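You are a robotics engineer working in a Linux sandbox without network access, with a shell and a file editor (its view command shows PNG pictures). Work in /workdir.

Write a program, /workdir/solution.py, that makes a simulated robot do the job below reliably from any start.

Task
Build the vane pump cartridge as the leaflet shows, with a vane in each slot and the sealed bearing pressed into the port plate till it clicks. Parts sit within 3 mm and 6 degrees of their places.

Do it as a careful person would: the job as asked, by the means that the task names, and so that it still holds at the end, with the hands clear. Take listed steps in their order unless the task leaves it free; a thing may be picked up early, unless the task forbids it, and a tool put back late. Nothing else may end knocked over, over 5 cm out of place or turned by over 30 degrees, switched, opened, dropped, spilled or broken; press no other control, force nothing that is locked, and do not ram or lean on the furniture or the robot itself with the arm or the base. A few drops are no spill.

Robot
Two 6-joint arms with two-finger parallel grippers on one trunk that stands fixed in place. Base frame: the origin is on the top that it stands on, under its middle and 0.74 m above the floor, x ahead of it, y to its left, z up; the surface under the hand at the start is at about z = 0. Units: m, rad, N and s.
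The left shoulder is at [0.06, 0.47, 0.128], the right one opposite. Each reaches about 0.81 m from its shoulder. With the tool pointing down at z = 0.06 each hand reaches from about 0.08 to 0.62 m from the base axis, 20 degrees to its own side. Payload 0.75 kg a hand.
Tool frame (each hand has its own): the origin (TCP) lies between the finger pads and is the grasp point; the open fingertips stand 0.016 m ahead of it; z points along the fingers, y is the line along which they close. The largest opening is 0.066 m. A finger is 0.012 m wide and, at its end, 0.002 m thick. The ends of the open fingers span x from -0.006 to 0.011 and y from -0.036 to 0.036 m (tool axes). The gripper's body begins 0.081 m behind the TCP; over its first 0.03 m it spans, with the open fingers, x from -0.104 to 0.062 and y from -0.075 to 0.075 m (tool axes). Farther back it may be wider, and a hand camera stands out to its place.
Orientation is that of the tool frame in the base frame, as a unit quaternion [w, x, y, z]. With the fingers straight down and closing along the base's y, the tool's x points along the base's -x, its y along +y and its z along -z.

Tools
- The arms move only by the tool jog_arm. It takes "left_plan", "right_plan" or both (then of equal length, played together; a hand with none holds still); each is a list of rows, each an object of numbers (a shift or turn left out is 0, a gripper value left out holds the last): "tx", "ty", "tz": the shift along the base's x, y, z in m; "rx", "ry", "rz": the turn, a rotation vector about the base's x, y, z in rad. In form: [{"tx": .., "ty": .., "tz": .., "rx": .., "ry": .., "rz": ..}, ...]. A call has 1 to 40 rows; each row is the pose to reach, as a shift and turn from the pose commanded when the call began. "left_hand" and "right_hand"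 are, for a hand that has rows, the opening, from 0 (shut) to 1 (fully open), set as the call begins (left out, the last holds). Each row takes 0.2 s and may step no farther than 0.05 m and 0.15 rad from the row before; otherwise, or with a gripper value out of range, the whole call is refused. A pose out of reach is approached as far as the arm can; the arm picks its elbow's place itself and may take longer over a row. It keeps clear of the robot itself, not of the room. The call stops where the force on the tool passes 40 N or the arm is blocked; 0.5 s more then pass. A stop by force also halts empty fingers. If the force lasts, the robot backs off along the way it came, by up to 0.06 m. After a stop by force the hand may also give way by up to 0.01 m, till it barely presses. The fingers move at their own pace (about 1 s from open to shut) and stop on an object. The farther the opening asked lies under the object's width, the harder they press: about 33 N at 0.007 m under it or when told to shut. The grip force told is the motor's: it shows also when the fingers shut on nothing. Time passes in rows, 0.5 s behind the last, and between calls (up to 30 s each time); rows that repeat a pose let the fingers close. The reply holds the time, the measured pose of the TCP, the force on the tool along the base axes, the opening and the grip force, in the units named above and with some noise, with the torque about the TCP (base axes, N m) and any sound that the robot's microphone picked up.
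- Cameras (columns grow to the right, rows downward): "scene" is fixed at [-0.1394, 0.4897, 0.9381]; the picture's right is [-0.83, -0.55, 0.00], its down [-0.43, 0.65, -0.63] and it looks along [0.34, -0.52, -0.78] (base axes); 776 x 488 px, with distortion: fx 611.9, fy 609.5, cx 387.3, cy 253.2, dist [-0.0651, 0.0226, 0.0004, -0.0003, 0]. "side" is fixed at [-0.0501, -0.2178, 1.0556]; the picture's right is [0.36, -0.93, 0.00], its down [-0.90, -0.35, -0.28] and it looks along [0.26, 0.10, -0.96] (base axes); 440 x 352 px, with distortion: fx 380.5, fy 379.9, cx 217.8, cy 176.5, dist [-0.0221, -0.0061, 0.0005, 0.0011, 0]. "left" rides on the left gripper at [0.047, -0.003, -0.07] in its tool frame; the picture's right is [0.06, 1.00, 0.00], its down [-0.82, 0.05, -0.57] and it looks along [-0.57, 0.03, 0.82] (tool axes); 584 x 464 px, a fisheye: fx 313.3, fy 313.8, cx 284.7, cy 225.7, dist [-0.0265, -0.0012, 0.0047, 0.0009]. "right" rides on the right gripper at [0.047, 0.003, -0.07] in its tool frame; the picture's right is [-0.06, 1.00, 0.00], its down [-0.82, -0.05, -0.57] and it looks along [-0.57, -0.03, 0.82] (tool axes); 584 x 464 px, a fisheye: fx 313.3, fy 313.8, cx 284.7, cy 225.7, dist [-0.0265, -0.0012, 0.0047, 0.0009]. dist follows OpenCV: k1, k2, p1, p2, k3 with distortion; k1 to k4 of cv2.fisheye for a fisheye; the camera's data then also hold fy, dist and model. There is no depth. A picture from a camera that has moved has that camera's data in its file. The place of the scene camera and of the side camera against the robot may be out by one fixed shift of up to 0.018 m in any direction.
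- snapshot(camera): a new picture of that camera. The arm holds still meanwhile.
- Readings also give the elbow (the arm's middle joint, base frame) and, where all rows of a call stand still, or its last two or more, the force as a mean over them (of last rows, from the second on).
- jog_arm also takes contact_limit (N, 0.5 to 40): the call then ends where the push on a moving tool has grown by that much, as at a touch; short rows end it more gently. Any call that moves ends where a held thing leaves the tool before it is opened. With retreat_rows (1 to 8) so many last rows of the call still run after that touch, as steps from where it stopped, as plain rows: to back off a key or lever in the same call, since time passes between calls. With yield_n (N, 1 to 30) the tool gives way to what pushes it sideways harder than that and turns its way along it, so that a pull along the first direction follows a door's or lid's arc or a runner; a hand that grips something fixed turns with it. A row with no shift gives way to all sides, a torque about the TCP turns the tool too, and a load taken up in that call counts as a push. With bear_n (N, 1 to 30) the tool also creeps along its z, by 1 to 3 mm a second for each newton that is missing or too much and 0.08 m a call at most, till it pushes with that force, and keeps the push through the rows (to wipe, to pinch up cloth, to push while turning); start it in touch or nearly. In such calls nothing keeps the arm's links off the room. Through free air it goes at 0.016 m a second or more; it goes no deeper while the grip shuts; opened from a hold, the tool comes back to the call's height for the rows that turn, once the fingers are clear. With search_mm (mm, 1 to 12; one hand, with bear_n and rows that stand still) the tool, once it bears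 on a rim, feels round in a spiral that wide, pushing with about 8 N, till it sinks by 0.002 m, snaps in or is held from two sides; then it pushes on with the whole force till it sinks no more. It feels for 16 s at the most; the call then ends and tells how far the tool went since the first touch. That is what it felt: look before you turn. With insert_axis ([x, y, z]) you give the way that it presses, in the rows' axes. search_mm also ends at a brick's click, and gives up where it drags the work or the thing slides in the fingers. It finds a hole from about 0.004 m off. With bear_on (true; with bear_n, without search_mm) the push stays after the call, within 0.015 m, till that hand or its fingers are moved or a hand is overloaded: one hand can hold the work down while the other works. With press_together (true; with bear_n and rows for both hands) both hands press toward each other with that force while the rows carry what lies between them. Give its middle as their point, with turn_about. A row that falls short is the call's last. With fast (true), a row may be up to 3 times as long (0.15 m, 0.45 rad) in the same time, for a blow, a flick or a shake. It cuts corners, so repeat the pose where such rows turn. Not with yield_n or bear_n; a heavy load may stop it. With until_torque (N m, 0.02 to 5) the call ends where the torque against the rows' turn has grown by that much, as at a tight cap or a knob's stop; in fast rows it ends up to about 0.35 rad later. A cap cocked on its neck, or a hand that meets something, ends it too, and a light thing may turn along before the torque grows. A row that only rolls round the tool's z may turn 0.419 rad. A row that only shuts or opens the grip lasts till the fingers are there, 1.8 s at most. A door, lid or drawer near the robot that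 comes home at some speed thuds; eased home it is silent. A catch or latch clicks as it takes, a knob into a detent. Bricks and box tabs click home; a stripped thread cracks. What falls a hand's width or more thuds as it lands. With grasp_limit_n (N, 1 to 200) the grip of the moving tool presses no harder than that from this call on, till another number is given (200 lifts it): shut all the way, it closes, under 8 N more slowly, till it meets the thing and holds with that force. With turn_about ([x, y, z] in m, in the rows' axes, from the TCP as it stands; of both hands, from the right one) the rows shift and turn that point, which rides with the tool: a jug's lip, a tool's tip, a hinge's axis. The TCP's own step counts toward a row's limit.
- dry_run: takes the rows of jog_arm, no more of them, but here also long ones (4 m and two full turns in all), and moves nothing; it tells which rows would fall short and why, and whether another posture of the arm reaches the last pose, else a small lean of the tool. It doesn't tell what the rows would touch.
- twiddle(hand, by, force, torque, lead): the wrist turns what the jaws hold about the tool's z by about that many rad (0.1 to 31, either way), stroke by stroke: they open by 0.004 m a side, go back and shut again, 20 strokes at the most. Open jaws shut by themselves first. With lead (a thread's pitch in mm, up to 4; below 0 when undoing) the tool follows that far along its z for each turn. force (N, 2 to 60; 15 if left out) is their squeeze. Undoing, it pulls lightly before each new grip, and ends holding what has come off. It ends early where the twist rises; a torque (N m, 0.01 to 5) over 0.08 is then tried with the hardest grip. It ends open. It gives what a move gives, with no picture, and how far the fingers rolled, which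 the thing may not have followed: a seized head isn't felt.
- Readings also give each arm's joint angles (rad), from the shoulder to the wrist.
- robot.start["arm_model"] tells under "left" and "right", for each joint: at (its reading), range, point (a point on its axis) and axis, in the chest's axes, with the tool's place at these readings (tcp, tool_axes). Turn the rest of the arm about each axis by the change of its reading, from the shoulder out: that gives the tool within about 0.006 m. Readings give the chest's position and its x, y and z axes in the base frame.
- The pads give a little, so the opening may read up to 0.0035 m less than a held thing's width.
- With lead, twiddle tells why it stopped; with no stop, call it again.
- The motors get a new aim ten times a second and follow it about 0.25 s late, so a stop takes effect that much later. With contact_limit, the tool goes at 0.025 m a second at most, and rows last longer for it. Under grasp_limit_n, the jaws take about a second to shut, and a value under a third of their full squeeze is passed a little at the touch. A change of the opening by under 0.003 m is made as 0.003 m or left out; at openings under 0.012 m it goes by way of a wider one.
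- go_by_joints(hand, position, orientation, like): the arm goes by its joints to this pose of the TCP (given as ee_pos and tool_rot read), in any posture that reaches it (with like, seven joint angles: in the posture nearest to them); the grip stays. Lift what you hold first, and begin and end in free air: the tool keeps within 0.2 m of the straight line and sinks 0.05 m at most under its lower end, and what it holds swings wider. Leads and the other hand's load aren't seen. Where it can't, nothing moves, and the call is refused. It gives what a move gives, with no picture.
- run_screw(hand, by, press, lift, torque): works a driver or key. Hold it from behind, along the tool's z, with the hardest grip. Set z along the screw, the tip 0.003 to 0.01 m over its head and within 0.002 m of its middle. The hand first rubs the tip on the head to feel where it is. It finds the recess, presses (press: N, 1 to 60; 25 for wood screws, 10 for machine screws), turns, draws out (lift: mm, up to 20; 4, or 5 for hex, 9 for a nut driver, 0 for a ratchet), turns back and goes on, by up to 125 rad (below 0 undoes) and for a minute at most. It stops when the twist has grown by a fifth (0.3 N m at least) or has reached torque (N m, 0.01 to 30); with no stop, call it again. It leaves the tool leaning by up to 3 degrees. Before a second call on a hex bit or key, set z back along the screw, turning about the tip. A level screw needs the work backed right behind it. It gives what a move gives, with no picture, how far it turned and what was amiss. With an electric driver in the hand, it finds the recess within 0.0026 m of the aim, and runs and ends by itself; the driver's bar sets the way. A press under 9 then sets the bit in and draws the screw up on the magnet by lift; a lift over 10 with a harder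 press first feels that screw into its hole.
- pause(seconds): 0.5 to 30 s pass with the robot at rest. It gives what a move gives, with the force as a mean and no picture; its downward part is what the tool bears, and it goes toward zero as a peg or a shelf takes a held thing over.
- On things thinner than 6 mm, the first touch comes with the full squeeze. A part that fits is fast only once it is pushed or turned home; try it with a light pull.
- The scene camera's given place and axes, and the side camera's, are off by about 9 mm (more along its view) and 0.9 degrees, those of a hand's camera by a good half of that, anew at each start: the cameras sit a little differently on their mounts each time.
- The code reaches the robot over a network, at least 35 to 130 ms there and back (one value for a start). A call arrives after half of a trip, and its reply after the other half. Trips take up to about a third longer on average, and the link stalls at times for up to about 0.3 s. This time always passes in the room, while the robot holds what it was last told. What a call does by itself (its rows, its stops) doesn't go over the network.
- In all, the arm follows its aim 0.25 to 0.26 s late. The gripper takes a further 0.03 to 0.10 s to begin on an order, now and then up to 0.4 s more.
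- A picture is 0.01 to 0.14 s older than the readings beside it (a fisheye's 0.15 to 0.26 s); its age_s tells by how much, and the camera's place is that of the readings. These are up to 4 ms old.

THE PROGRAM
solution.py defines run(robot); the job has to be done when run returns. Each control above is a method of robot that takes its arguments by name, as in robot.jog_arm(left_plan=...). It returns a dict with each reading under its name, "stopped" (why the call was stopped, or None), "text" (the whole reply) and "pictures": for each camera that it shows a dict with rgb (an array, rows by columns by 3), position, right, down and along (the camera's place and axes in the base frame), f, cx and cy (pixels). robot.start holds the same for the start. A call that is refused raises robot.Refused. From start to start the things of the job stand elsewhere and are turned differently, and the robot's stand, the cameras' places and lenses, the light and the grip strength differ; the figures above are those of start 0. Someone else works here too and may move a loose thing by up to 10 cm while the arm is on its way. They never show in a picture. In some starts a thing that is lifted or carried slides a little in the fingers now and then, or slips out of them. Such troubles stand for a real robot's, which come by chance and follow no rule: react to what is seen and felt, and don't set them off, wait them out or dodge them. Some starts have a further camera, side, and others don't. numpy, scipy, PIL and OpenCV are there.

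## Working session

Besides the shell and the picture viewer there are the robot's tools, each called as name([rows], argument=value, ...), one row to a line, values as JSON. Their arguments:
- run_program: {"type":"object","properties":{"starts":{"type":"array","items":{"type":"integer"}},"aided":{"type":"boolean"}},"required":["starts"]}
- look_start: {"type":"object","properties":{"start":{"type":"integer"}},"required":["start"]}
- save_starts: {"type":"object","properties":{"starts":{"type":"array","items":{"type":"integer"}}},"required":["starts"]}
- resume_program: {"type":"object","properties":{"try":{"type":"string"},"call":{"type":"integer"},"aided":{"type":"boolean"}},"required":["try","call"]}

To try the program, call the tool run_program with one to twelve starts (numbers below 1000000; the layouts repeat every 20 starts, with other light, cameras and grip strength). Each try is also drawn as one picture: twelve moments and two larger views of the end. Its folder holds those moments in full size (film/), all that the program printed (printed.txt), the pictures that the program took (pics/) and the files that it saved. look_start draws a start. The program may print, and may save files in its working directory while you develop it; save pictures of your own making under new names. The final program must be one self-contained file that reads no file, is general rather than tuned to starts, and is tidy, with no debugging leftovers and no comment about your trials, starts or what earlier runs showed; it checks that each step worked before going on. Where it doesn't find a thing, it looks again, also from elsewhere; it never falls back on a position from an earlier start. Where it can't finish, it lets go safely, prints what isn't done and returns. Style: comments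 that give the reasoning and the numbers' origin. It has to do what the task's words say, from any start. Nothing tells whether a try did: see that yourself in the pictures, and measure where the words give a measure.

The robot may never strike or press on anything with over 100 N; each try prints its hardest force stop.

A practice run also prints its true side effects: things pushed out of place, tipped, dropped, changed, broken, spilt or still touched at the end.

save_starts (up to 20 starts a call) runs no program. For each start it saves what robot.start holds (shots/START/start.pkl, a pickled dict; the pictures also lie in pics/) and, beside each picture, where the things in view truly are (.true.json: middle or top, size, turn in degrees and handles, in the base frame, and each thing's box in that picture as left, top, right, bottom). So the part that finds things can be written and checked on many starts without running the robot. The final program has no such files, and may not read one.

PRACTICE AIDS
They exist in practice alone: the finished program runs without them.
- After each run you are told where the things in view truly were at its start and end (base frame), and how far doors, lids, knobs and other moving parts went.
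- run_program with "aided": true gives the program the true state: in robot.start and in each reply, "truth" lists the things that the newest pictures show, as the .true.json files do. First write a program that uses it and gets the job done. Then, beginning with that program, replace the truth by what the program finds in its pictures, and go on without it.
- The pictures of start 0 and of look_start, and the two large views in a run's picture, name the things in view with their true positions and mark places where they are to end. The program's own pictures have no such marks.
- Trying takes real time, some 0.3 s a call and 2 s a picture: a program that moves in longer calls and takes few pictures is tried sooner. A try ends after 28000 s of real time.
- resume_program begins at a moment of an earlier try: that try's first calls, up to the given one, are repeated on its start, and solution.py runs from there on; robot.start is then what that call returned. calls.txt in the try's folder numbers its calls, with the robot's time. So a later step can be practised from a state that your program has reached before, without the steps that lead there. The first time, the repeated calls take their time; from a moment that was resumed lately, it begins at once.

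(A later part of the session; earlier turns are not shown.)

```bash
cd /workdir/dev; cat p3_arm.py p4_survey.py
```

```text
# --------------------------------------------------------------------------------------
# The arms
# --------------------------------------------------------------------------------------

# Link sizes and joint ranges as robot.start["arm_model"] gives them.
UPPER_ARM, ELBOW_OFFSET, FOREARM, HAND = 0.3, 0.05955, 0.3, 0.1998
FULL_REACH = np.hypot(UPPER_ARM, ELBOW_OFFSET) + FOREARM
JOINT_LOW = np.array([-3.054, -1.815, 0.035, -3.054, -1.833, -3.054])
JOINT_HIGH = np.array([3.054, 1.222, 3.107, 3.054, 2.199, 3.054])
# A joint's reading falls short of its command by the sag under the arm's weight and by half
# its friction band; both measured by coming to one pose from either side (degrees, a joint;
# SAG and BAND_GROWTH per N m).
SAG = np.array([0, 0.155, 0.19, 0, 0, 0]) * DEG
BAND = np.array([0.19, 0.21, 0.21, 0.16, 0.08, 0.32]) * DEG
BAND_GROWTH = np.array([0, 0.063, 0.063, 0, 0, 0]) * DEG
MAX_OPENING = 66.0
TIP = np.array([2.6, 0, 16]) * MM                 # the middle of the fingers' ends, in the tool's frame
PADS = shift(*TIP - [0, 0, 7 * MM])               # the middle of what they grip with
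DOWN = pose(np.diag([-1.0, 1.0, -1.0]))           # fingers down, the camera looking along +x


class Setback(Exception):
    """A step went wrong in a way that starting it afresh may mend."""


class Unfinished(Exception):
    """The job can't be finished."""


def turn_y(a):
    c, s = np.cos(a), np.sin(a)
    return np.array([[c, 0, s], [0, 1, 0], [-s, 0, c]])


def turn_z(a):
    c, s = np.cos(a), np.sin(a)
    return np.array([[c, -s, 0], [s, c, 0], [0, 0, 1]])


def off_the_mast(T, distance=0.2):
    """T moved out to that distance from the mast; at 0.2 m the hand can turn freely."""
    return shift(*(T[:2, 3] * max(min(distance, 0.2) / norm(T[:2, 3]) - 1, 0))) @ T


class Arm:
    """One arm with its gripper and camera.  Poses are true ones, as far as calibrated."""

    def __init__(self, robot, side):
        self.robot, self.side = robot, side
        self.sense = 1 if side == "right" else -1          # the left arm's upright axes are mirrored
        self.shoulder = np.array([0.06, -0.47 * self.sense, 0.128])
        self.reply = robot.start
        self.aim = self.read_pose()                        # the pose last commanded
        self.errors = np.zeros(16)                         # see joint_errors and tool_at
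        self.mount = inverse(self.aim) @ View(robot.start["pictures"][side]).T
        self.heard = ""
        self.wanted = self.q                               # the joint readings last asked for
        self.heading = np.zeros(6)                         # the way each joint last turned, -1 to 1
        self.lead, self.landings = np.zeros(6), 0          # what landing here has shown the command to lack

    # ---- kinematics

    def links(self, q):
        """Joint places, joint axes and the tool's pose at joint angles q."""
        base = turn_z(self.sense * q[0])
        fore = base @ turn_y(q[1] + q[2])
        rolled = fore @ turn_z(self.sense * q[3])
        hand = rolled @ turn_y(q[4])
        elbow = self.shoulder + base @ turn_y(q[1]) @ [ELBOW_OFFSET, 0, UPPER_ARM]
        wrist = elbow + FOREARM * fore[:, 2]
        axes = [self.sense * UP, base[:, 1], base[:, 1], self.sense * fore[:, 2], rolled[:, 1], self.sense * hand[:, 2]]
        return (np.array([self.shoulder, self.shoulder, elbow, wrist, wrist, wrist]), np.array(axes),
                pose(hand @ turn_z(self.sense * q[5]), wrist + HAND * hand[:, 2]))

    def forward(self, q):
        return self.links(q)[2]

    def stretch(self, T):
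        return norm(T[:3, 3] - HAND * T[:3, 2] - self.shoulder)

    def backward(self, T):
        """The joint angles for a tool pose, elbow up; out of reach, those that come nearest."""
        wrist = T[:3, 3] - HAND * T[:3, 2] - self.shoulder
        upper, d = FULL_REACH - FOREARM, min(norm(wrist), FULL_REACH - 0.002)
        bend = np.arccos((d * d - upper ** 2 - FOREARM ** 2) / (2 * upper * FOREARM))
        kink = np.arctan2(ELBOW_OFFSET, UPPER_ARM)
        lift = (np.arctan2(np.hypot(*wrist[:2]), wrist[2]) - kink
                - np.arctan2(FOREARM * np.sin(bend), upper + FOREARM * np.cos(bend)))
        swing = np.arctan2(wrist[1], wrist[0])
        R = (turn_z(swing) @ turn_y(lift + bend + kink)).T @ T[:3, :3]
        return np.array([self.sense * swing, lift, bend + kink, self.sense * np.arctan2(R[1, 2], R[0, 2]),
                         np.arccos(np.clip(R[2, 2], -1, 1)), self.sense * np.arctan2(R[2, 1], -R[2, 0])])

    def weight_torques(self, q):
        """Guessed at 0.8 kg a link; the factors fitted to these torques make up for the guess."""
        places, axes, tool = self.links(q)
        middles = [(places[1] + places[2]) / 2, (places[2] + places[3]) / 2, (places[3] + tool[:3, 3]) / 2]
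        torques = np.zeros(6)
        for j, first in ((1, 0), (2, 1), (3, 2), (4, 2)):
            lever = sum(middles[first:]) - (3 - first) * places[j]
            torques[j] = 0.8 * 9.81 * (lever[0] * axes[j, 1] - lever[1] * axes[j, 0])
        return torques

    def joint_errors(self, q, errors):
        """True minus read joint angles: an offset each, and four joints' give under the weight."""
        return errors[:6] + np.r_[0, errors[6:10], 0] * self.weight_torques(q)

    def tool_at(self, q, errors=None):
        errors = self.errors if errors is None else errors
        return self.forward(q + self.joint_errors(q, errors)) @ twist(errors[10:])

    def joints_for(self, T):
        """The readings at which the tool is truly at T."""
        q = self.backward(T @ inverse(twist(self.errors[10:])))
        return q - self.joint_errors(q - self.joint_errors(q, self.errors), self.errors)

    def reaches(self, T):
        """Whether T is in reach, with room for corrections and away from a straight wrist."""
        if self.stretch(T) > FULL_REACH - 0.008:
            return False
        q = self.joints_for(T)
        return bool(np.all(q > JOINT_LOW + 0.1) and np.all(q < JOINT_HIGH - 0.1) and q[4] > 0.35 and q[2] > 0.5)

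    def pulled_in(self, T):
        """T, or if it is out of reach the nearest pose at its height that is not."""
        wrist = T[:3, 3] - HAND * T[:3, 2] - self.shoulder
        keep = np.sqrt(max((FULL_REACH - 0.014) ** 2 - wrist[2] ** 2, 0.01)) / norm(wrist[:2])
        return shift(*(min(keep - 1, 0) * wrist[:2])) @ T

    # ---- readings

    def receive(self, reply):
        self.reply = reply
        self.heard += str(reply.get("heard", ""))

    def read_pose(self):
        w, x, y, z = self.reply[self.side + "_tool_rot"]
        return pose(Rotation.from_quat([x, y, z, w]).as_matrix(), self.reply[self.side + "_ee_pos"])

    @property
    def q(self):
        return self.backward(self.read_pose())

    @property
    def tool(self):
        return self.tool_at(self.q)

    @property
    def opening(self):
        return self.reply[self.side + "_grip_width"] / MM

    # ---- moving

    def take_command(self):
        """Commands the present pose outright, as rows only count from the last command."""
        self.aim = self.read_pose()
        try:
            self.receive(self.robot.go_by_joints(
                hand=self.side, position=self.reply[self.side + "_ee_pos"],
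                orientation=self.reply[self.side + "_tool_rot"], like=self.reply[self.side + "_joint angles"]))
        except self.robot.Refused:
            pass                        # the command is then the pose that was reached, to some millimetres
        self.wanted = self.q

    def call(self, aims, **options):
        """One jog_arm through the given commanded poses; tells why, if it ended early."""
        rows = [dict(zip(("tx", "ty", "tz", "rx", "ry", "rz"),
                         map(float, np.r_[T[:3, 3] - self.aim[:3, 3], rotvec(T @ inverse(self.aim))]))) for T in aims]
        try:
            self.receive(self.robot.jog_arm(**{self.side + "_plan": rows}, **options))
        except self.robot.Refused as refusal:
            raise Setback(refusal) from None
        self.aim = aims[-1]
        stopped = self.reply["stopped"] or next((key for key in self.reply if "out of reach" in key), None)
        if stopped:
            self.take_command()
        return stopped

    def command_for(self, q):
        """The pose to command so that the joints come to read q."""
        self.heading = np.clip(self.heading + (q - self.wanted) / (0.15 * DEG), -1, 1)
        self.wanted = q
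        torques = self.weight_torques(q)
        return self.forward(q - SAG * torques + (BAND + BAND_GROWTH * abs(torques)) * self.heading + self.lead)

    def follow(self, path, hold=1):
        """Goes through the joint readings in path, one a row."""
        aims = [self.aim]
        for q in path:
            a, b = aims[-1], self.command_for(q)
            n = int(max(norm(b[:3, 3] - a[:3, 3]) / 0.048, norm(rotvec(b @ inverse(a))) / 0.145)) + 1
            aims += [blend(a, b, (k + 1) / n) for k in range(n)]
        aims = aims[1:] + aims[-1:] * hold
        while aims:
            # A row's turn is counted from the call's start and has to stay under half a turn.
            n = next((k for k, T in enumerate(aims[:40]) if norm(rotvec(T @ inverse(self.aim))) > 2.9), 40)
            stopped = self.call(aims[:n])
            if stopped:
                raise Setback(stopped)
            aims = aims[n:]

    @property
    def target(self):
        return self.tool_at(self.wanted)

    def swing(self, a, b, step):
        """Joint readings from pose a to b, starting and ending gently, clear of the mast.  The
        hand turns about the upright, so what it holds stays level, and that way round in which
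        the last joint has room."""
        qa, qb = self.joints_for(a), self.joints_for(b)
        yaws = [np.arctan2(-T[0, 1], T[1, 1]) for T in (a, b)]
        turn = self.sense * ((qb - qa)[0] - (qb - qa)[5])
        turn += wrap(yaws[1] - yaws[0] - turn)
        leans = [spin(-yaw) @ T for yaw, T in zip(yaws, (a, b))]
        n = int(1.5 * max(norm(b[:3, 3] - a[:3, 3]) / step, abs(qb - qa).max() / min(0.16, 6 * step))) + 1
        path = []
        for t in np.arange(1, n) / n:
            t = t * t * (3 - 2 * t)
            T = spin(yaws[0] + t * turn) @ blend(*leans, t)
            T[:3, 3] = a[:3, 3] + t * (b[:3, 3] - a[:3, 3])
            q = self.joints_for(self.pulled_in(off_the_mast(T, min(norm(a[:2, 3]), norm(b[:2, 3])))))
            even = qa[5] + t * (qb[5] - qa[5])
            path.append(np.r_[q[:5], np.clip(even + wrap(q[5] - even), -2.98, 2.98)])
        return path + [qb]

    def move(self, *goals, step=0.04, hold=2):
        """Goes through the goals at up to step metres a row."""
        poses = [self.target, *goals]
        self.lead, self.landings = np.zeros(6), 0
        self.follow([q for a, b in zip(poses, poses[1:]) if norm(untwist(inverse(a) @ b)) > 1e-4
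                     for q in self.swing(a, b, step)] or [self.wanted], hold)

    def travel(self, goal, height, step=0.04):
        """Goes to goal with the fingertips at that height or more on the way."""
        ends = [shift(z=max(height - apply(T, TIP)[2], 0)) @ T for T in (self.target, goal)]
        ends = [T if self.reaches(T) else self.pulled_in(T) for T in ends]
        self.move(ends[0], off_the_mast(ends[0]), off_the_mast(ends[1]), ends[1], goal, step=step)

    def straight(self, a, b):
        """Joint readings from a to b in even rows of about 4 mm: the arm follows these
        smoothly, while it ignores much shorter ones or jumps at them."""
        n = max(round(norm(b[:3, 3] - a[:3, 3]) / 0.004), 1)
        return [self.joints_for(blend(a, b, (k + 1) / n)) for k in range(n)]

    def glide(self, dz, hold=1):
        """Goes straight up by dz (mm), or down."""
        self.follow(self.straight(self.target, shift(z=dz * MM) @ self.target), hold)

    def lag(self):
        """How far (mm) the hand is above where it is wanted."""
        return (self.tool - self.target)[2, 3] / MM

    def sink(self, depth, give=8):
        """Goes down by depth (mm), or till it is held up by give (mm).  The arm pushes with
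        about 2 N for each millimetre that it is held up."""
        free = self.lag()
        while depth > 1 and self.lag() - free < give:
            step = min(depth if depth < 11 else 8, give + 3 - max(self.lag() - free, 0))
            depth -= step
            self.glide(-step)
            log('  sink %.1f lag %.1f' % (step, self.lag() - free), (self.tool - self.target)[:2, 3] / MM, self.reply[self.side + '_force'])

    def feel(self):
        """Feels round for the hole that the held part has just missed, and follows it down."""
        if not self.call([self.aim] * 2, bear_n=5, search_mm=4, insert_axis=[0, 0, -1]):
            self.take_command()         # the search has moved the command, by an unknown amount

    def rise(self, height):
        """Takes the push off, and goes up by height (mm) from where the hand is."""
        goal = shift(z=(height + max(self.lag(), 0)) * MM) @ self.target
        try:
            self.follow(self.straight(self.target, goal), hold=0)
        except Setback:             # coming off a thing that was pressed counts as losing it
            self.follow(self.straight(self.target, goal), hold=0)

    def land(self, T, rise):
        """Comes down on T from rise (mm) above it.

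        Friction makes small corrections hit or miss, but the same approach ends about 0.5 mm
        from the same place.  So each correction is a new landing, the joints that rest on the way
        down coming from one side each time.
        """
        top, here = shift(z=rise * MM) @ T, self.target
        up = shift(z=max(top[2, 3] - here[2, 3], 0)) @ here
        q = self.joints_for(top)
        hook = [q - t * np.array([1.0, 0, 0, 0.6, 0, 1.5]) * DEG for t in (1, 1, 0.5, 0, 0)]
        path = self.swing(here, up, 0.015) if up[2, 3] > here[2, 3] else []
        if norm(untwist(inverse(up) @ top) / UNITS) > 6:
            path += self.swing(up, top, 0.02)
        self.follow(path + hook + self.straight(top, T), hold=2)
        log('  land', self.landings, (self.tool - T)[:3, 3] / MM)
        if norm((self.tool - T)[:3, 3]) > 0.012:
            self.take_command()
            raise Setback("something is in the hand's way")
        # The lead is the mean of what the landings lacked; load and friction make up to 1.5 degrees.
        self.landings += 1
        self.lead = np.clip(self.lead + (self.wanted - self.q) / (self.landings + 0.2), -1.5 * DEG, 1.5 * DEG)

    def grip(self, opening, rows=6):
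        """Sets the opening (mm), the arm holding still."""
        self.call([self.aim] * rows, **{self.side + "_hand": float(np.clip(opening / MAX_OPENING, 0, 1))})

    # ---- looking

    def facing(self, point, yaw, lean, distance, angle=21 * DEG):
        """The tool pose from which the camera sees the point at that distance, and at that
        angle from the tool's axis.  At 21 degrees the picture is clearest of the fingers."""
        R = (spin(yaw) @ pitch(lean) @ DOWN)[:3, :3]
        return pose(R, point - R @ (distance * np.array([-np.sin(angle), 0, np.cos(angle)]) + self.mount[:3, 3]))

    def look(self):
        """A picture from the hand's camera, with the fingers masked."""
        view = View(self.robot.snapshot(camera=self.side)["pictures"][self.side])
        view.q, view.opening = self.q, self.opening
        view.arm, view.T = self, self.tool @ self.mount
        view.free = self.unhidden(view)
        return view

    def unhidden(self, view):
        """False on the fingers, and outside the lens's circle."""
        hidden = np.zeros((view.h, view.w), np.uint8)
        for s in (1, -1):
            corners = (np.array(FINGER) + [0, 1.023 * view.opening / 2, 0]) * [1, s, 1] * MM
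            for hull in (corners[:8], corners[4:]):
                between = np.concatenate([hull[:, None] * t + hull[None] * (1 - t) for t in (0.2, 0.5, 1)]).reshape(-1, 3)
                uv = view.project(apply(inverse(self.mount), between))
                cv2.fillConvexPoly(hidden, cv2.convexHull(np.round(uv).astype(np.int32)), 1)
        v, u = np.ogrid[:view.h, :view.w]
        hidden[np.hypot(u - view.c[0], v - view.c[1]) > 322] = 1
        return cv2.dilate(hidden, cv2.getStructuringElement(cv2.MORPH_ELLIPSE, (7, 7))) == 0

    def find_mount(self):
        """Measures where the camera sits from the open fingers' outlines.  The given place is
        off by up to about 12 mm, the given direction by half a degree."""
        view = View(self.robot.snapshot(camera=self.side)["pictures"][self.side])
        view.T = self.mount
        fingers = finger_model(self.opening)
        guesses = [pose(None, d * MM * self.mount[:3, 2]) for d in range(-16, 17, 4)]
        found = fit_best(view, fingers, guesses, (6, 6, 6, 0.3, 0.3, 0.3), 45)
        if found.score > 0.6:
            self.mount = inverse(found.T) @ self.mount
        return found.score > 0.6


# A finger's corners (mm; x, y from its inner face at the tip, z): at the tip, at the foot of
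# the knuckle, and at its root.
FINGER = [(-2.4, 0, 16), (7.7, 0, 16), (7.7, 2.2, 16), (-2.4, 2.2, 16),
          (-14, 3, -17), (14.3, 3, -17), (14.3, 16.7, -17), (-14, 16.7, -17),
          (22, 3, -30), (24, 29, -26), (-34, 8, -70), (15, 4, -70), (15, 30, -70), (-34, 30, -70)]



# --------------------------------------------------------------------------------------
# Finding the things, and calibrating the arms on them
# --------------------------------------------------------------------------------------

# How far the entries of Arm.errors are expected to lie from zero: joint offsets, the give of
# four joints (per N m), and the tool's own place.
ERROR_SPREAD = np.r_[np.full(6, 2 * DEG), np.array([0.3, 0.3, 1, 1]) * DEG, np.full(3, 3 * MM), np.full(3, 0.5 * DEG)]


FAINT, SURE = 0.2, 0.55         # merits of a search: look-alikes reach 0.4, the things themselves 0.7 to 2


def guesses_round(model, T):
    """T and its turns about the model's axis that a search on the plan can't tell from it."""
    if model.disc:
        return turned(T, model.period, 7.5)
    return [T, T @ spin(np.pi / 2)] if model is FIXTURE else [T]


def agreed(views, model, T, others, slack):
    """Fits a guess in the nearest views that show much of it; the best fit comes first."""
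    fits = []
    for view in sorted(views, key=lambda v: norm(v.T[:3, 3] - T[:3, 3])):
        P, _, _ = visible_edges(view, model, T, others)
        if len(P) > 0.4 * len(model.outline(apply(inverse(T), view.T[:3, 3]) / MM)) and norm(view.T[:3, 3] - T[:3, 3]) < 0.55 and len(fits) < 4:
            fits.append(fit_roughly(view, model, [T] if fits else guesses_round(model, T), others, slack))
            T = fits[0].T
    return sorted(fits, key=lambda f: -f.score)


def fit_roughly(view, model, guesses, others, slack):
    """slack: 1 where the arm is calibrated (good to 8 mm and 2 degrees), 3 before that."""
    spread = slack * np.array([8, 8, 6, 2, 2, 3])
    found = fit_best(view, model, guesses, spread, round(5000 * slack * MM / norm(view.T[:3, 3] - guesses[0][:3, 3])), others)
    return fit(view, model, found.T, spread, others, reach=10) if slack > 1 else found


def black_patches(view, others):
    """Where the view has black patches of a vane's size: for each, a point on its line of sight
    and that line's direction.  The point is at the height of the face that the patch lies on."""
    black = ((view.blackness(view.channels[..., 0]) > 0.8) & view.free).astype(np.float32)
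    response = cv2.GaussianBlur(black, (0, 0), 3.5) - cv2.GaussianBlur(black, (0, 0), 13)
    eye, patches = view.T[:3, 3], []
    while response.max() > 0.2 and len(patches) < 24:
        at = cv2.minMaxLoc(response)[3]
        cv2.circle(response, at, 14, 0, -1)
        ray = view.T[:3, :3] @ view.ray(at)
        if ray[2] > -0.55:                  # too far off, or beyond the bench
            continue
        ray /= -ray[2]
        # A vane's middle is about 7 mm over what it lies on.
        trail = eye + ray * (eye[2] - np.arange(90, 6, -1)[:, None] * MM)
        lands = np.any([model.solid(apply(inverse(T), trail - 7.5 * MM * UP) / MM) for model, T in others if model.solid], 0)
        middle = trail[lands.argmax() if lands.any() else -1]
        if all(norm(middle[:2] - T[:2, 3]) > {VANE: 0.012, MAST: 0.06}.get(model, 0) for model, T in others):
            patches.append((middle + 7 * MM * ray, ray))
    return patches


def likely_places(view, model, others, fallen):
    """Lists of (score, pose), one for each way in which the thing may lie: on the bench and, if
    it may have fallen, on the other things."""
    if isinstance(model, Vane):
        slid = [max((slide(view, model, T, 8) for T in turned(shift(*foot - model.middle[2] * (ray + UP)), np.pi, 15)),
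                    key=lambda f: f.score) for foot, ray in black_patches(view, others)]
        return [[(f.score, f.T) for f in slid]]
    plan = view.plan()
    covered = [plan.under(other, T) for other, T in others]
    free = np.ones(plan.x.shape, bool) & ~np.any(covered, 0)
    lists = [plan.search(model, rest, free) for rest in model.rests]
    if fallen:
        lists += [[place for (other, T), cells in zip(others, covered) if cells.any() for height in other.ledges
                   for place in plan.search(model, shift(z=T[2, 3] + height * MM) @ rest, cells)] for rest in model.rests]
    return lists


def merit_of(model, fits):
    """The sum of the scores over what chance gives, so that a look-alike that fits from one side
    only loses.  A hole may have a vane's outline, but is not as black."""
    merit = 0
    for f in fits:
        inside = f.view.colours(f.T, model.middle / MM + model.high * [[-0.5, 0, 0.2], [0, 0, 0.3], [0.5, 0, 0.2]])
        merit += f.score * (f.view.blackness(inside.mean(1).max(initial=0)) if isinstance(model, Vane) else 1) - 0.4
    return merit


def search(views, model, others=(), slack=1, fallen=False, guesses=()):
    """The merit of the likeliest place of a thing, and its fits there, best first.  A merit
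    under FAINT means that the thing isn't in the views."""
    places = list(guesses)
    for lists in zip(*(likely_places(view, model, others, fallen) for view in views)):
        tried = []
        for _, T in sorted(sum(lists, []), key=lambda place: -place[0]):
            if len(tried) < 3 and all(norm(T[:3, 3] - t[:3, 3]) > 0.02 for t in tried):
                tried.append(T)
        places += tried
    rated = [(merit_of(model, fits), fits) for fits in (agreed(views, model, T, others, slack) for T in places)]
    for T, (merit, fits) in zip(places, rated): log('    %s merit %.2f' % (model.name, merit), T[:3, 3] / MM, fits and fits[0].T[:3, 3] / MM, ['%.2f' % f.score for f in fits])
    return max(rated, key=lambda r: r[0], default=(0, []))


def rack_places(rack):
    return [rack @ shift((k - 2.5) * RACK_PITCH * MM, 0, RACK_FLOOR * MM) @ spin(np.pi / 2) for k in range(6)]


def slot_is_filled(view, T):
    """Whether there is a vane at T in a view from straight above: an empty slot shows the brass
    plate under it, whose red is twice its blue, while a vane is grey."""
    colours = view.colours(T, list(product(np.linspace(-1.5, 4, 6), (-1.2, 0, 1.2), [VANE_H])))
    brassy = colours[:, 0] > 1.45 * colours[:, 2] + 3
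    log('   slot', len(colours), 'brassy %.2f' % brassy.mean(), 'r/b %.2f' % np.median(colours[:, 0] / (colours[:, 2] + 1)), np.median(colours, 0))
    return len(colours) > 12 and brassy.mean() < 0.25


def faces_are_clear(view, fixture, rotor):
    """Whether, seen from straight above, nothing lies on the ring and the rotor or leans out of a
    slot.  Within 1.5 mm a vane's edge changes the brightness nearly fourfold, a reflection on
    the steel less than twofold."""
    paths = ([(fixture, arc(36.5, DECK + RING_H, 190, span=(a + 15, a + 165))) for a in (0, 180)]
             + [(rotor, arc(22, ROTOR_FACE, 24, span=(a + 14, a + 46))) for a in range(0, 360, 60)]
             + [(rotor, arc(10.3, ROTOR_FACE, 130))])
    greys = [np.log(view.colours(T, path).mean(1) + 15) for T, path in paths]
    log('   faces', np.array([abs(grey[3:] - grey[:-3]).max(initial=0) for grey in greys]))
    return all(abs(grey[3:] - grey[:-3]).max(initial=0) < np.log(2.2) for grey in greys)


def find_leaflet(views):
    """The leaflet's pose to about 12 mm: where it is brighter inside its outline than outside."""
    up = LEAFLET_SLOPE / norm(LEAFLET_SLOPE)
    rim = [(t * LEAFLET_SLOPE + [0, y, 0], up * (1 - 2 * t)) for t in (0, 1) for y in np.linspace(-190, 190, 6)]
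    rim += [(t * LEAFLET_SLOPE + [0, 210 * s, 0], np.array([0, -s, 0])) for t in (0.1, 0.35, 0.6, 0.85) for s in (1, -1)]
    pairs = np.array([[point + s * 12 * inward for point, inward in rim] for s in (1, -1)]) * MM
    spots = np.stack(np.meshgrid(np.arange(0.35, 0.75, 0.012), np.arange(-0.5, 0.5, 0.012), 0), -1).reshape(-1, 3)
    yaws = np.arange(-30, 31, 3) * DEG
    score = np.zeros((len(yaws), len(spots)))
    for view in views:
        paper = cv2.morphologyEx(view.channels[..., 0], cv2.MORPH_CLOSE, np.ones((7, 7)))      # without the print
        for k, yaw in enumerate(yaws):
            P = apply(inverse(view.T), apply(spin(yaw), pairs)[:, :, None] + spots).astype(np.float32)
            uv = view.project(P).astype(np.float32)
            inner, outer = (cv2.remap(paper, at[..., 0], at[..., 1], cv2.INTER_NEAREST) + 1 for at in uv)
            score[k] += (np.clip(inner / outer - 1, -0.25, 0.25) * view.sees(uv).all(0)).sum(0)
    k, j = np.unravel_index(score.argmax(), score.shape)
    log('leaflet', score.max(), spots[j], yaws[k] / DEG)
    return pose(None, spots[j]) @ spin(yaws[k])


def calibrate(arms, sightings):
    """Fits both arms' errors so that each thing stands flat on the bench, in one place for
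    all views.  sightings: for each model, its fits."""
    terms = []
    for k, (model, fits) in enumerate(sightings.items()):
        for f in fits:
            R, p = f.seen[:3, :3], f.seen[:3, 3]
            apart = yaw_of(fits[0].T) - yaw_of(f.T)
            seen = f.seen @ spin(apart - wrap(apart, model.period))
            carry = np.block([[R, np.cross(p, R.T).T], [np.zeros((3, 3)), R]])
            # On top of the fit's own scatter: play in the joints, and 0.4 % of the distance.
            scatter = carry @ np.linalg.inv(f.information) @ carry.T + np.diag((UNITS * np.repeat([0.3, 0.12], 3)) ** 2)
            scatter[:3, :3] += np.outer(p, p) * 0.004 ** 2
            terms.append((k, f.view, seen, np.linalg.inv(np.linalg.cholesky(scatter))))
    views = {view for _, view, _, _ in terms}
    first = np.array([[*fits[0].T[:2, 3], yaw_of(fits[0].T)] for fits in sightings.values()])

    def unpack(x):
        return dict(zip(arms, x[:32].reshape(2, 16) * ERROR_SPREAD)), first + x[32:].reshape(-1, 3) * 0.01

    def misfit(x):
        errors, places = unpack(x)
        cameras = {view: view.arm.tool_at(view.q, errors[view.arm]) @ view.arm.mount for view in views}
        things = [inverse(shift(*p[:2]) @ spin(p[2])) for p in places]
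        return np.concatenate([x[:32]] + [W @ untwist(seen @ things[k] @ cameras[view]) for k, view, seen, W in terms])

    start = np.r_[np.concatenate([arm.errors / ERROR_SPREAD for arm in arms]), np.zeros(first.size)]
    solved = least_squares(misfit, start, loss="soft_l1", f_scale=2.0, max_nfev=15)
    errors, places = unpack(solved.x)
    log('calibrated', len(terms), 'rms %.2f' % np.sqrt(np.mean(solved.fun[32:] ** 2)), 'prior %.1f' % (solved.fun[:32] ** 2).sum())
    for arm in arms:
        arm.errors = errors[arm]
    return {model: shift(*p[:2]) @ spin(p[2]) for model, p in zip(sightings, places)}
```

```bash
cd /workdir/dev; cat p5_plan.py; sed -n 1,280p p6_job.py
```

```text
# --------------------------------------------------------------------------------------
# Choosing the arm and the grasp
# --------------------------------------------------------------------------------------

PICK_RISE = 45          # mm: the hand comes down on a part from this high
# The corners of the gripper's body and of its camera (in the tool's frame).
HAND_CORNERS = np.array([(x, s * y, z) for x, y, z in ((-104, 75, -81), (62, 75, -81), (65, 25, -58), (78, 25, -77))
                         for s in (1, -1)]) * MM


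class Thing:
    def __init__(self, model, T):
        self.model, self.T = model, T


class Grasp:
    """A way to hold a part (mm and degrees in the part's frame).

    The fingers close across width at the point at, their tips down to the height floor, and
    stand gap clear of it on either side when open.  The hand is turned by yaw, and leans about
    its closing line: towards its camera for a lean below zero.
    """

    def __init__(self, at, floor, width, gap, yaw, lean, cost):
        height = floor + 7 * np.cos(lean * DEG) + 5 * abs(np.sin(lean * DEG))
        self.tool = shift(at[0] * MM, at[1] * MM, height * MM) @ spin(yaw * DEG) @ pitch(lean * DEG) @ DOWN @ inverse(PADS)
        self.width, self.opening, self.cost = width, width + 2 * gap, cost


def hand_clearance(points, opening):
    """How far (mm) the nearest of the points (m, in the tool's frame) is from the hand.  The
    body and the camera get 8 mm extra, for the arm's errors of angle."""
    x, y, back = points[:, 0] / MM, abs(points[:, 1]) / MM, 16 - points[:, 2] / MM
    out = y - opening / 2
    fingers = np.max([-back, -2.4 - 0.36 * back - x, x - np.interp(back, [0, 33, 42], [7.7, 14.3, 24]),
                      0.09 * np.minimum(back, 40) - out, out - np.interp(back, [0, 33, 42], [2.2, 16.7, 30])], 0)
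    body = np.max([97 - back, -104 - x, x - 62, y - 75], 0) - 8
    camera = np.max([72 - back, 25 - x, x - 78, y - 32], 0) - 8
    return np.min([fingers, body, camera], initial=99)


def all_grasps():
    leans = [(lean, (lean / 20) ** 2) for lean in (-42, -35, -28, -20, -10, 0, 10, 20, 30)]
    around = range(0, 360, 15)
    grasps = {model: [Grasp((0, 0), floor, width, gap, yaw, lean, cost) for yaw in around for lean, cost in leans]
              for model, floor, width, gap in ((ROTOR, 48, 12, 10), (PLATE, PLATE_H + 1.5, 36, 7), (BEARING, 3, 28, 8))}
    # The ring is wider than the hand opens, so it is taken by its wall, best where both of
    # the wall's faces are parallel: on the axes of its oval bore.
    grasps[RING] = []
    for a in np.array(around) * DEG:
        at = (42 + bore(a)) / 2 * np.array([np.cos(a), np.sin(a)])
        grasps[RING] += [Grasp(at, 5, 42 - bore(a), 8, a / DEG + side, lean, 2 * cost + 2 * abs(np.sin(2 * a)))
                         for side in (90, -90) for lean, cost in leans]
    grasps = {model: [g for g in some if hand_clearance(apply(inverse(g.tool), model.cloud), g.opening) > 1]
              for model, some in grasps.items()}
    # A vane's +x side goes outwards: with the camera there, and leaning that way, the shaft
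    # neither hides the slot nor meets the fingers.  They open no wider than they must, for the pins.
    grasps[VANE] = [Grasp((0, 0), 14, VANE_T, 4, 180, lean, ((lean + 12) / 15) ** 2) for lean in range(-35, 21, 5)]
    for model in FALLEN:
        grasps[model] = [fallen_grasp(model, 0, lean, cost) for lean, cost in leans]
    return grasps


def fallen_grasp(model, x, lean, cost):
    """The fingertips go down to the bench beside a vane that lies on its face."""
    return Grasp((x, 0), max(model.high[2] - 10, 0), 2 * model.high[1], 4, 0, lean, cost)


GRASPS = all_grasps()
# To stand a vane up, the hand takes it by one end leaning back by 38 degrees, and sets it down
# leaning forward by 52: so the body first, and then the camera, stay 12 mm off the bench.
RIGHTING = {model: [fallen_grasp(model, 7, 38, 0)] for model in FALLEN}
# The fingertips, 22 mm apart, stand on the bearing's outer race, on either side of the shaft.
PRESSES = [Grasp((0, 0), BEARING_H, 22, 0, yaw, lean, (lean / 6) ** 2) for yaw in range(0, 360, 15) for lean in (-15, -8, 0, 8)]


def room_for(tool, openings, cloud):
    """How far (mm) the hand is from the nearest point of the cloud."""
    near = apply(inverse(tool), cloud[np.linalg.norm(cloud - tool[:3, 3], axis=1) < 0.25])
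    return min(hand_clearance(near, opening) for opening in openings)


def strain(arm, tool, grasp, rise, cloud):
    """The cost of working at that tool pose and up to rise (mm) above; infinite if the arm
    can't, or if the hand would meet the bench or a point of the cloud."""
    top = shift(z=rise * MM) @ tool
    lowest = apply(tool, HAND_CORNERS)[:, 2].min() / MM
    if lowest < 8 or not (arm.reaches(top) and arm.reaches(tool)):
        return np.inf
    room = room_for(tool, (grasp.width, grasp.opening), cloud)
    if room < -1:                       # up to that, the cloud's own errors may be to blame
        return np.inf
    # A nearly straight elbow or wrist follows less well.
    return ((max(arm.stretch(top) - 0.55, 0) / 0.02) ** 2 + 8 * max(0.7 - arm.joints_for(tool)[4], 0)
            + 0.5 * max(6 - room, 0) + 4 * max(1 - room, 0) + 0.3 * max(25 - lowest, 0))


def alike(model, T):
    """The poses in which a part looks as it does in T."""
    return [T @ spin(a) for a in np.arange(0, 2 * np.pi - 1e-6, model.period or 15 * DEG)]


class Way:
    """An arm's way to carry a part from the pose start to the pose end."""

    def __init__(self, arm, grasp, start, end, cost):
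        self.arm, self.grasp, self.start, self.end, self.cost = arm, grasp, start, end, cost


def holds(arms, grasps, poses, rise, cloud):
    """All (cost, arm, grasp, pose) that are possible at one of the poses, cheapest first."""
    tried = [(g.cost + strain(arm, T @ g.tool, g, rise, cloud), arm, g, T) for arm in arms for g in grasps for T in poses]
    return sorted((h for h in tried if h[0] < np.inf), key=lambda h: h[0])


def direct_way(model, start, endings, cloud):
    """The cheapest way from start to one of the endings (see holds) in one grasp, or None."""
    best = None
    for cost, arm, grasp, end in endings:
        if best and cost >= best.cost - 0.3:
            break
        for T in alike(model, start):
            total = cost + strain(arm, T @ grasp.tool, grasp, PICK_RISE, cloud)
            if total < (best.cost if best else np.inf):
                best = Way(arm, grasp, T, end, total)
    return best


def way_to_the_bench(model, beginnings, endings, spots, cloud):
    """The way from one of the beginnings to one of the spots from which there is a direct way
    on to one of the endings, or None."""
    best = None
    for extra, spot in spots if beginnings and endings else ():
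        if best and extra >= best.cost - beginnings[0][0] - endings[0][0] - 1:
            break
        for end in turned(spot, 2 * np.pi, 30):
            first = min(((cost + strain(arm, end @ g.tool, g, PICK_RISE, cloud), arm, g, T) for cost, arm, g, T in beginnings[:3]),
                        key=lambda h: h[0])
            onward = first[0] < np.inf and direct_way(model, end, endings[:3], cloud)
            if onward and extra + first[0] + onward.cost < (best.cost if best else np.inf):
                best = Way(*first[1:], end, extra + first[0] + onward.cost)
    return best


def free_spots(model, things, near):
    """Free places on the bench for a part, with their cost, cheapest first."""
    taken = np.vstack([apply(t.T, t.model.cloud) for t in things])[:, :2]
    spots = []
    for x, y in product(np.arange(0.12, 0.46, 0.02), np.arange(-0.36, 0.37, 0.02)):
        room = np.linalg.norm(taken - [x, y], axis=1).min() - model.high[0] * MM
        if room > 0.035 and not any(t.model.covers(apply(inverse(t.T), [x, y, 0]) / MM) for t in things):
            spots.append((10 * norm(near[:2] - [x, y]) + 50 * max(0.06 - room, 0), shift(x, y)))
    return sorted(spots, key=lambda s: s[0])


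# --------------------------------------------------------------------------------------
# The job
# --------------------------------------------------------------------------------------

ORDER = [RING, ROTOR] + [VANE] * 6 + [PLATE, BEARING]          # as on the leaflet
CARRY = 0.125           # things travel this high: the finished cartridge is 104 mm tall
DETOUR = 3              # the cost (see strain) of setting a part down and taking it afresh
PATIENCE = 20           # steps that one part may take; with nothing amiss it takes two or three
# Where the right hand looks over the bench from: x, y, and its yaw and lean in degrees.
STATIONS = [(0.28, -0.44, 90, 0), (0.28, -0.27, 90, 0), (0.2, -0.16, 15, -20), (0.28, -0.1, 90, 0)]
# The places that it looks at more closely for what those looks have missed.
NOOKS = [(0.42, -0.08), (0.16, -0.1), (0.48, -0.32), (0.24, -0.36)]
# How it looks at a place: degrees aside of the arm's heading, lean, distance.
ROUND = [(0, 0, 0.25), (50, 0, 0.25), (-50, 0, 0.25)]
ROUND_FIXTURE = [(45, -4, 0.22), (0, 6, 0.2), (-45, -4, 0.22), (0, -29, 0.25)]


class Seat:
    """Where a part goes (mm).

    height: of its underside over the bench when it is home.  From there: entry, where it
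    meets its fit; caught, from where it slides home by itself; release, where it is let go;
    rest, where it then stays; clear, from where on it may swing.  push: how far the command
    goes on past the release, to seat it.  slack: how far it may be off when it enters (mm and
    degrees), well within the chamfers.
    """

    def __init__(self, height, entry, caught, release, rest, clear, push, slack):
        self.height, self.entry, self.caught, self.release, self.rest = height, entry, caught, release, rest
        self.clear, self.push, self.slack = clear, push, np.array(slack)


SEATS = {
    RING: Seat(DECK, PIN_TOP - DECK, 20, 0, 0, 68, 3, (0.7, 0.7, 3, 1.2, 1.2, 0.9)),
    ROTOR: Seat(DECK - STUB, RING_H, 7, 0, 0, 57, 3, (0.8, 0.8, 3, 1.2, 1.2, 2)),
    VANE: Seat(DECK, RING_H, 18, 13, 0, 67, 0, (0.9, 0.7, 2.5, 1.2, 2, 1.5)),
    PLATE: Seat(DECK + RING_H, SHAFT_TOP - ROTOR_FACE, 7, 0, 0, 67, 3, (0.7, 0.7, 3, 1.2, 1.2, 0.9)),
    BEARING: Seat(DECK + RING_H + SEAT_FLOOR, SHAFT_TOP - ROTOR_FACE - SEAT_FLOOR, 9, 4, 1, 53, 0, (0.6, 0.6, 3, 1.2, 1.2, 99)),
}


def carry_along(things, T):
    """Moves a group of things so that the first one is at T."""
    change = T @ inverse(things[0].T)
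    for thing in things:
        thing.T = rigid(change @ thing.T)


class Hold:
    """A part in the fingers.  T is its pose in the tool's frame, as last measured; gripped is
    the one that the next measurement starts from."""

    def __init__(self, arm, grasp, thing):
        self.arm, self.grasp, self.thing = arm, grasp, thing
        self.T = self.gripped = inverse(arm.tool) @ thing.T

    @property
    def place(self):
        return self.arm.tool @ self.T

    def tool_for(self, place):
        return place @ inverse(self.T)

    def check(self):
        if self.arm.opening < self.grasp.width - 3.5:          # the pads give by up to that much
            raise Setback(f"the {self.thing.model.name} has slipped out")

    def measure(self, view):
        """Finds the part in the fingers: it may have slid there, or swung about the pads."""
        self.check()
        model, tool = self.thing.model, self.arm.tool
        expected = tool @ self.gripped
        if len(visible_edges(view, model, expected)[0]) < 25:       # the fingers hide it
            return
        found = fit_best(view, model, [expected], (0.7, 0.8, 2.5, 1.5, 2.5, 1.5), 24)
        if found.score < 0.55:
            swung = [tool @ PADS @ pitch(a * DEG) @ inverse(PADS) @ self.gripped for a in range(-30, 31, 6)]
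            wide = fit_best(view, model, swung, (1.5, 1.5, 4, 4, 4, 4), 24)
            log('  wide %.2f %.2f' % (found.score, wide.score))
            found = wide if wide.score > found.score + 0.2 else found
        log('  held', model.name, 'score %.2f n %d' % (found.score, found.count), untwist(inverse(self.place) @ found.T) / UNITS, 'w %.1f' % view.opening)
        show(view, model, found.T)
        if found.score < 0.3:
            raise Setback(f"the {model.name} has turned in the fingers")
        if found.score > 0.5:
            self.T = rigid(inverse(tool) @ found.T)
            if norm(untwist(inverse(self.gripped) @ self.T) / UNITS) > 5:
                self.gripped = self.T


class Job:
    def __init__(self, robot):
        self.arms = [Arm(robot, side) for side in ("right", "left")]
        self.busy = None                # the arm that is out over the bench
        self.hold = None                # what it holds
        self.things = []                # all whose place is known
        self.stack = []                 # of these, the fixture and what is seated on it
        self.racked = []                # and the rack with the vanes still in it
        self.missing = []               # groups of things that have to be found again

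    def thing(self, model):
        return next(t for t in self.things if t.model is model)

    def others(self, *but):
        return [(t.model, t.T) for t in self.things if t not in but]

    def cloud(self, *but):
        return np.vstack([np.empty((0, 3))] + [apply(T, model.cloud) for model, T in self.others(*but)])

    def spots(self, thing):
        return free_spots(thing.model, [t for t in self.things if t is not thing], self.stack[0].T[:3, 3])

    def lose(self, things):
        self.things = [t for t in self.things if t not in things]
        self.missing.append(things)

    # ---- the arms take turns

    def park(self, arm):
        arm.travel(shift(0.3, arm.shoulder[1], 0.27) @ DOWN, 0.2)

    def use(self, arm):
        if self.busy not in (None, arm):
            self.park(self.busy)
        self.busy = arm

    # ---- looking round

    def sweep(self, arm):
        self.use(arm)
        arm.grip(MAX_OPENING)
        views = []
        for x, y, yaw, lean in STATIONS:
            arm.travel(shift(x, y * arm.sense, 0.28) @ spin(yaw * arm.sense * DEG) @ pitch(lean * DEG) @ DOWN, 0.2)
            views.append(arm.look())
        return views

    def circle(self, point, arm=None, sides=ROUND):
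        """Views of a point from several sides, by the nearer arm if none is given."""
        arm = arm or min(self.arms, key=lambda a: norm(a.shoulder - point))
        self.use(arm)
        arm.grip(MAX_OPENING)
        heading, cloud, views = np.arctan2(*(point - arm.shoulder)[1::-1]), self.cloud(), []
        for aside, lean, distance in sides:
            # Leaning further, and from further back, the hand reaches what is far off.
            poses = [arm.facing(point, heading + arm.sense * aside * DEG, (lean - more) * DEG, distance + 0.002 * more)
                     for more in range(0, 50, 5)]
            goal = next((T for T in poses if arm.reaches(T) and T[2, 3] > 0.135 and room_for(T, [MAX_OPENING], cloud) > 20), None)
            if goal is not None:
                arm.travel(goal, CARRY)
                views.append(arm.look())
        return views

    def looks(self, arms):
        """Set after set of views of the bench, for as long as they are asked for."""
        for arm in arms:
            yield self.sweep(arm)
        for arm, (x, y) in product(arms, NOOKS):
            yield self.circle(np.array([x, y * arm.sense, 0]), arm)

    def survey(self):
        """Calibrates the arms on the fixture and finds all things."""
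        self.things, self.missing = [Thing(MAST, np.eye(4))], []
        # The arms may start close together over the middle, so both draw back first.
        for arm in self.arms:
            arm.take_command()
            self.park(arm)
            if not any(arm.find_mount() for _ in range(3)):
                raise Setback(f"the {arm.side} camera does not show its fingers")
            log('mount', arm.mount[:3, 3] / MM)
        views, sightings = [], {FIXTURE: []}
        for arm in self.arms:
            for own in self.looks([arm]):
                views += own
                merit, fits = search(own, FIXTURE, slack=3)
                if merit > SURE:
                    break
            else:
                raise Unfinished("the fixture is nowhere to be seen")
            # These views are from the postures in which the arm will work.
            close = self.circle(np.r_[fits[0].T[:2, 3], DECK * MM], arm, ROUND_FIXTURE)
            fits += [fit_roughly(view, FIXTURE, [fits[0].T], (), 3) for view in close]
            sightings[FIXTURE] += [f for f in fits if f.score > 0.6]

        def recalibrate():
            places = calibrate(self.arms, sightings)
            for view in {*views, *(f.view for fits in sightings.values() for f in fits)}:
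                view.stand_at(view.arm.tool_at(view.q) @ view.arm.mount)
            return places

        fixture = Thing(FIXTURE, recalibrate()[FIXTURE])
        self.things += [fixture, Thing(LEAFLET, find_leaflet(views))]
        # The ring's outline also fits the plate, so the plate is taken out of the search first.
        best, unseen = {}, []
        for model in (RACK, BLOCK, PLATE, RING, ROTOR, BEARING):
            merit, fits = search(views, model, self.others())
            if merit > SURE:
                best[model] = fits[0]
                self.things.append(Thing(model, fits[0].T))
                if model not in (ROTOR, BEARING) and fits[0].score > 0.6:
                    sightings[model] = [f for f in fits if f.score > 0.6]
            elif model is not BLOCK:            # which is only in the way
                unseen.append(Thing(model, fits[0].T if merit > FAINT else shift(0.3)))
        places = {**{model: levelled(f.T) for model, f in best.items()}, **recalibrate()}
        for thing in self.things:
            thing.T = places.get(thing.model, thing.T)
            log(thing.model.name, untwist(thing.T) / UNITS)
        self.things += unseen
        rack = self.thing(RACK)
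        self.racked = [rack] + sorted((Thing(VANE, T) for T in rack_places(rack.T)), key=lambda t: t.T[1, 3])
        self.things += self.racked[1:]
        for thing in unseen:
            self.lose(self.racked if thing is rack else [thing])
        self.stack = [fixture]

    def find(self, group):
        """Looks for a thing where it was last, and then all over the bench."""
        thing = group[0]
        if self.inspect(thing):
            return
        kinds = [VANE, *FALLEN] if isinstance(thing.model, Vane) else [thing.model]
        last = thing.T
        guesses = {thing.model: [last, shift(z=-last[2, 3]) @ last]}
        if VANE in kinds:
            guesses[VANE] = guesses.get(VANE, []) + [T for T in rack_places(self.racked[0].T)
                                                     if all(norm(T[:3, 3] - t.T[:3, 3]) > 0.01 for t in self.racked[1:])]

        def likeliest(views):
            return max(((*search(views, model, self.others(), fallen=True, guesses=guesses.get(model, ())), model)
                        for model in kinds), key=lambda found: found[0])

        for views in chain([self.circle(last[:3, 3] * [1, 1, 0])], self.looks(sorted(self.arms, key=lambda a: a is not self.busy))):
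            merit, fits, model = likeliest(views)
            if FAINT < merit < 2 * SURE:
                merit, fits, model = likeliest(self.circle(fits[0].T[:3, 3]))
            if merit > SURE:
                break
        else:
            raise Unfinished(f"the {thing.model.name} is nowhere to be seen")
        log('=== found', model.name, model.high, 'merit %.2f' % merit, untwist(fits[0].T) / UNITS)
        for f in fits: show(f.view, model, f.T, self.others())
        thing.model = model
        carry_along(group, min(alike(model, levelled(fits[0].T)), key=lambda T: norm(rotvec(inverse(last) @ T))))
        self.missing.remove(group)
        self.things += group

    # ---- measuring close up

    def sight(self, view, things, spread, reach, hidden_by=(), least=0.3):
        """Measures where a thing, or a group of them, stands now; False if it isn't there.

        A thing in its place scores 0.35 in the poorest light, the bare bench under 0.1.
        """
        first = things[0]
        model = Group(things) if len(things) > 1 else first.model
        others = [(other, T) for other, T in self.others(*things) if norm(T[:2, 3] - first.T[:2, 3]) < 0.2] + list(hidden_by)
        found = fit_best(view, model, [levelled(first.T)], spread, reach, others)
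        log('  sight', first.model.name, len(things), 'score %.2f n %d' % (found.score, found.count), untwist(inverse(first.T) @ found.T) / UNITS, 'tilt %.1f' % (tilt_of(found.T) / DEG))
        show(view, model, found.T, others)
        if found.score < least or found.count < 20:
            return False
        carry_along(things, found.T)
        return True

    def sight_rotor(self, view, hidden_by=()):
        """Measures how the seated rotor, which is free to turn, stands now."""
        turning = self.stack[2:]
        T, others = levelled(turning[0].T), self.others(turning[0]) + list(hidden_by)
        fits = [fit(view, ROTOR, T @ spin(a * DEG), (0.4, 0.4, 0.2, 0.1, 0.1, 2), others, reach=4) for a in (0, -6, 6)]
        # A wider turn has to show on a good part of the rotor.
        found = max(fits, key=lambda f: f.score - (0.05 + 15 / (f.count + 1)) * (f is not fits[0]))
        log('  rotor', ['%.2f' % f.score for f in fits], 'n %d' % found.count, untwist(inverse(turning[0].T) @ found.T) / UNITS)
        show(view, ROTOR, found.T, others)
        if found.score > 0.45 and found.count >= 20:
            carry_along(turning, found.T)

    def homes(self, model):
        """The poses in which a part of that kind sits in a seat that is still empty."""
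```

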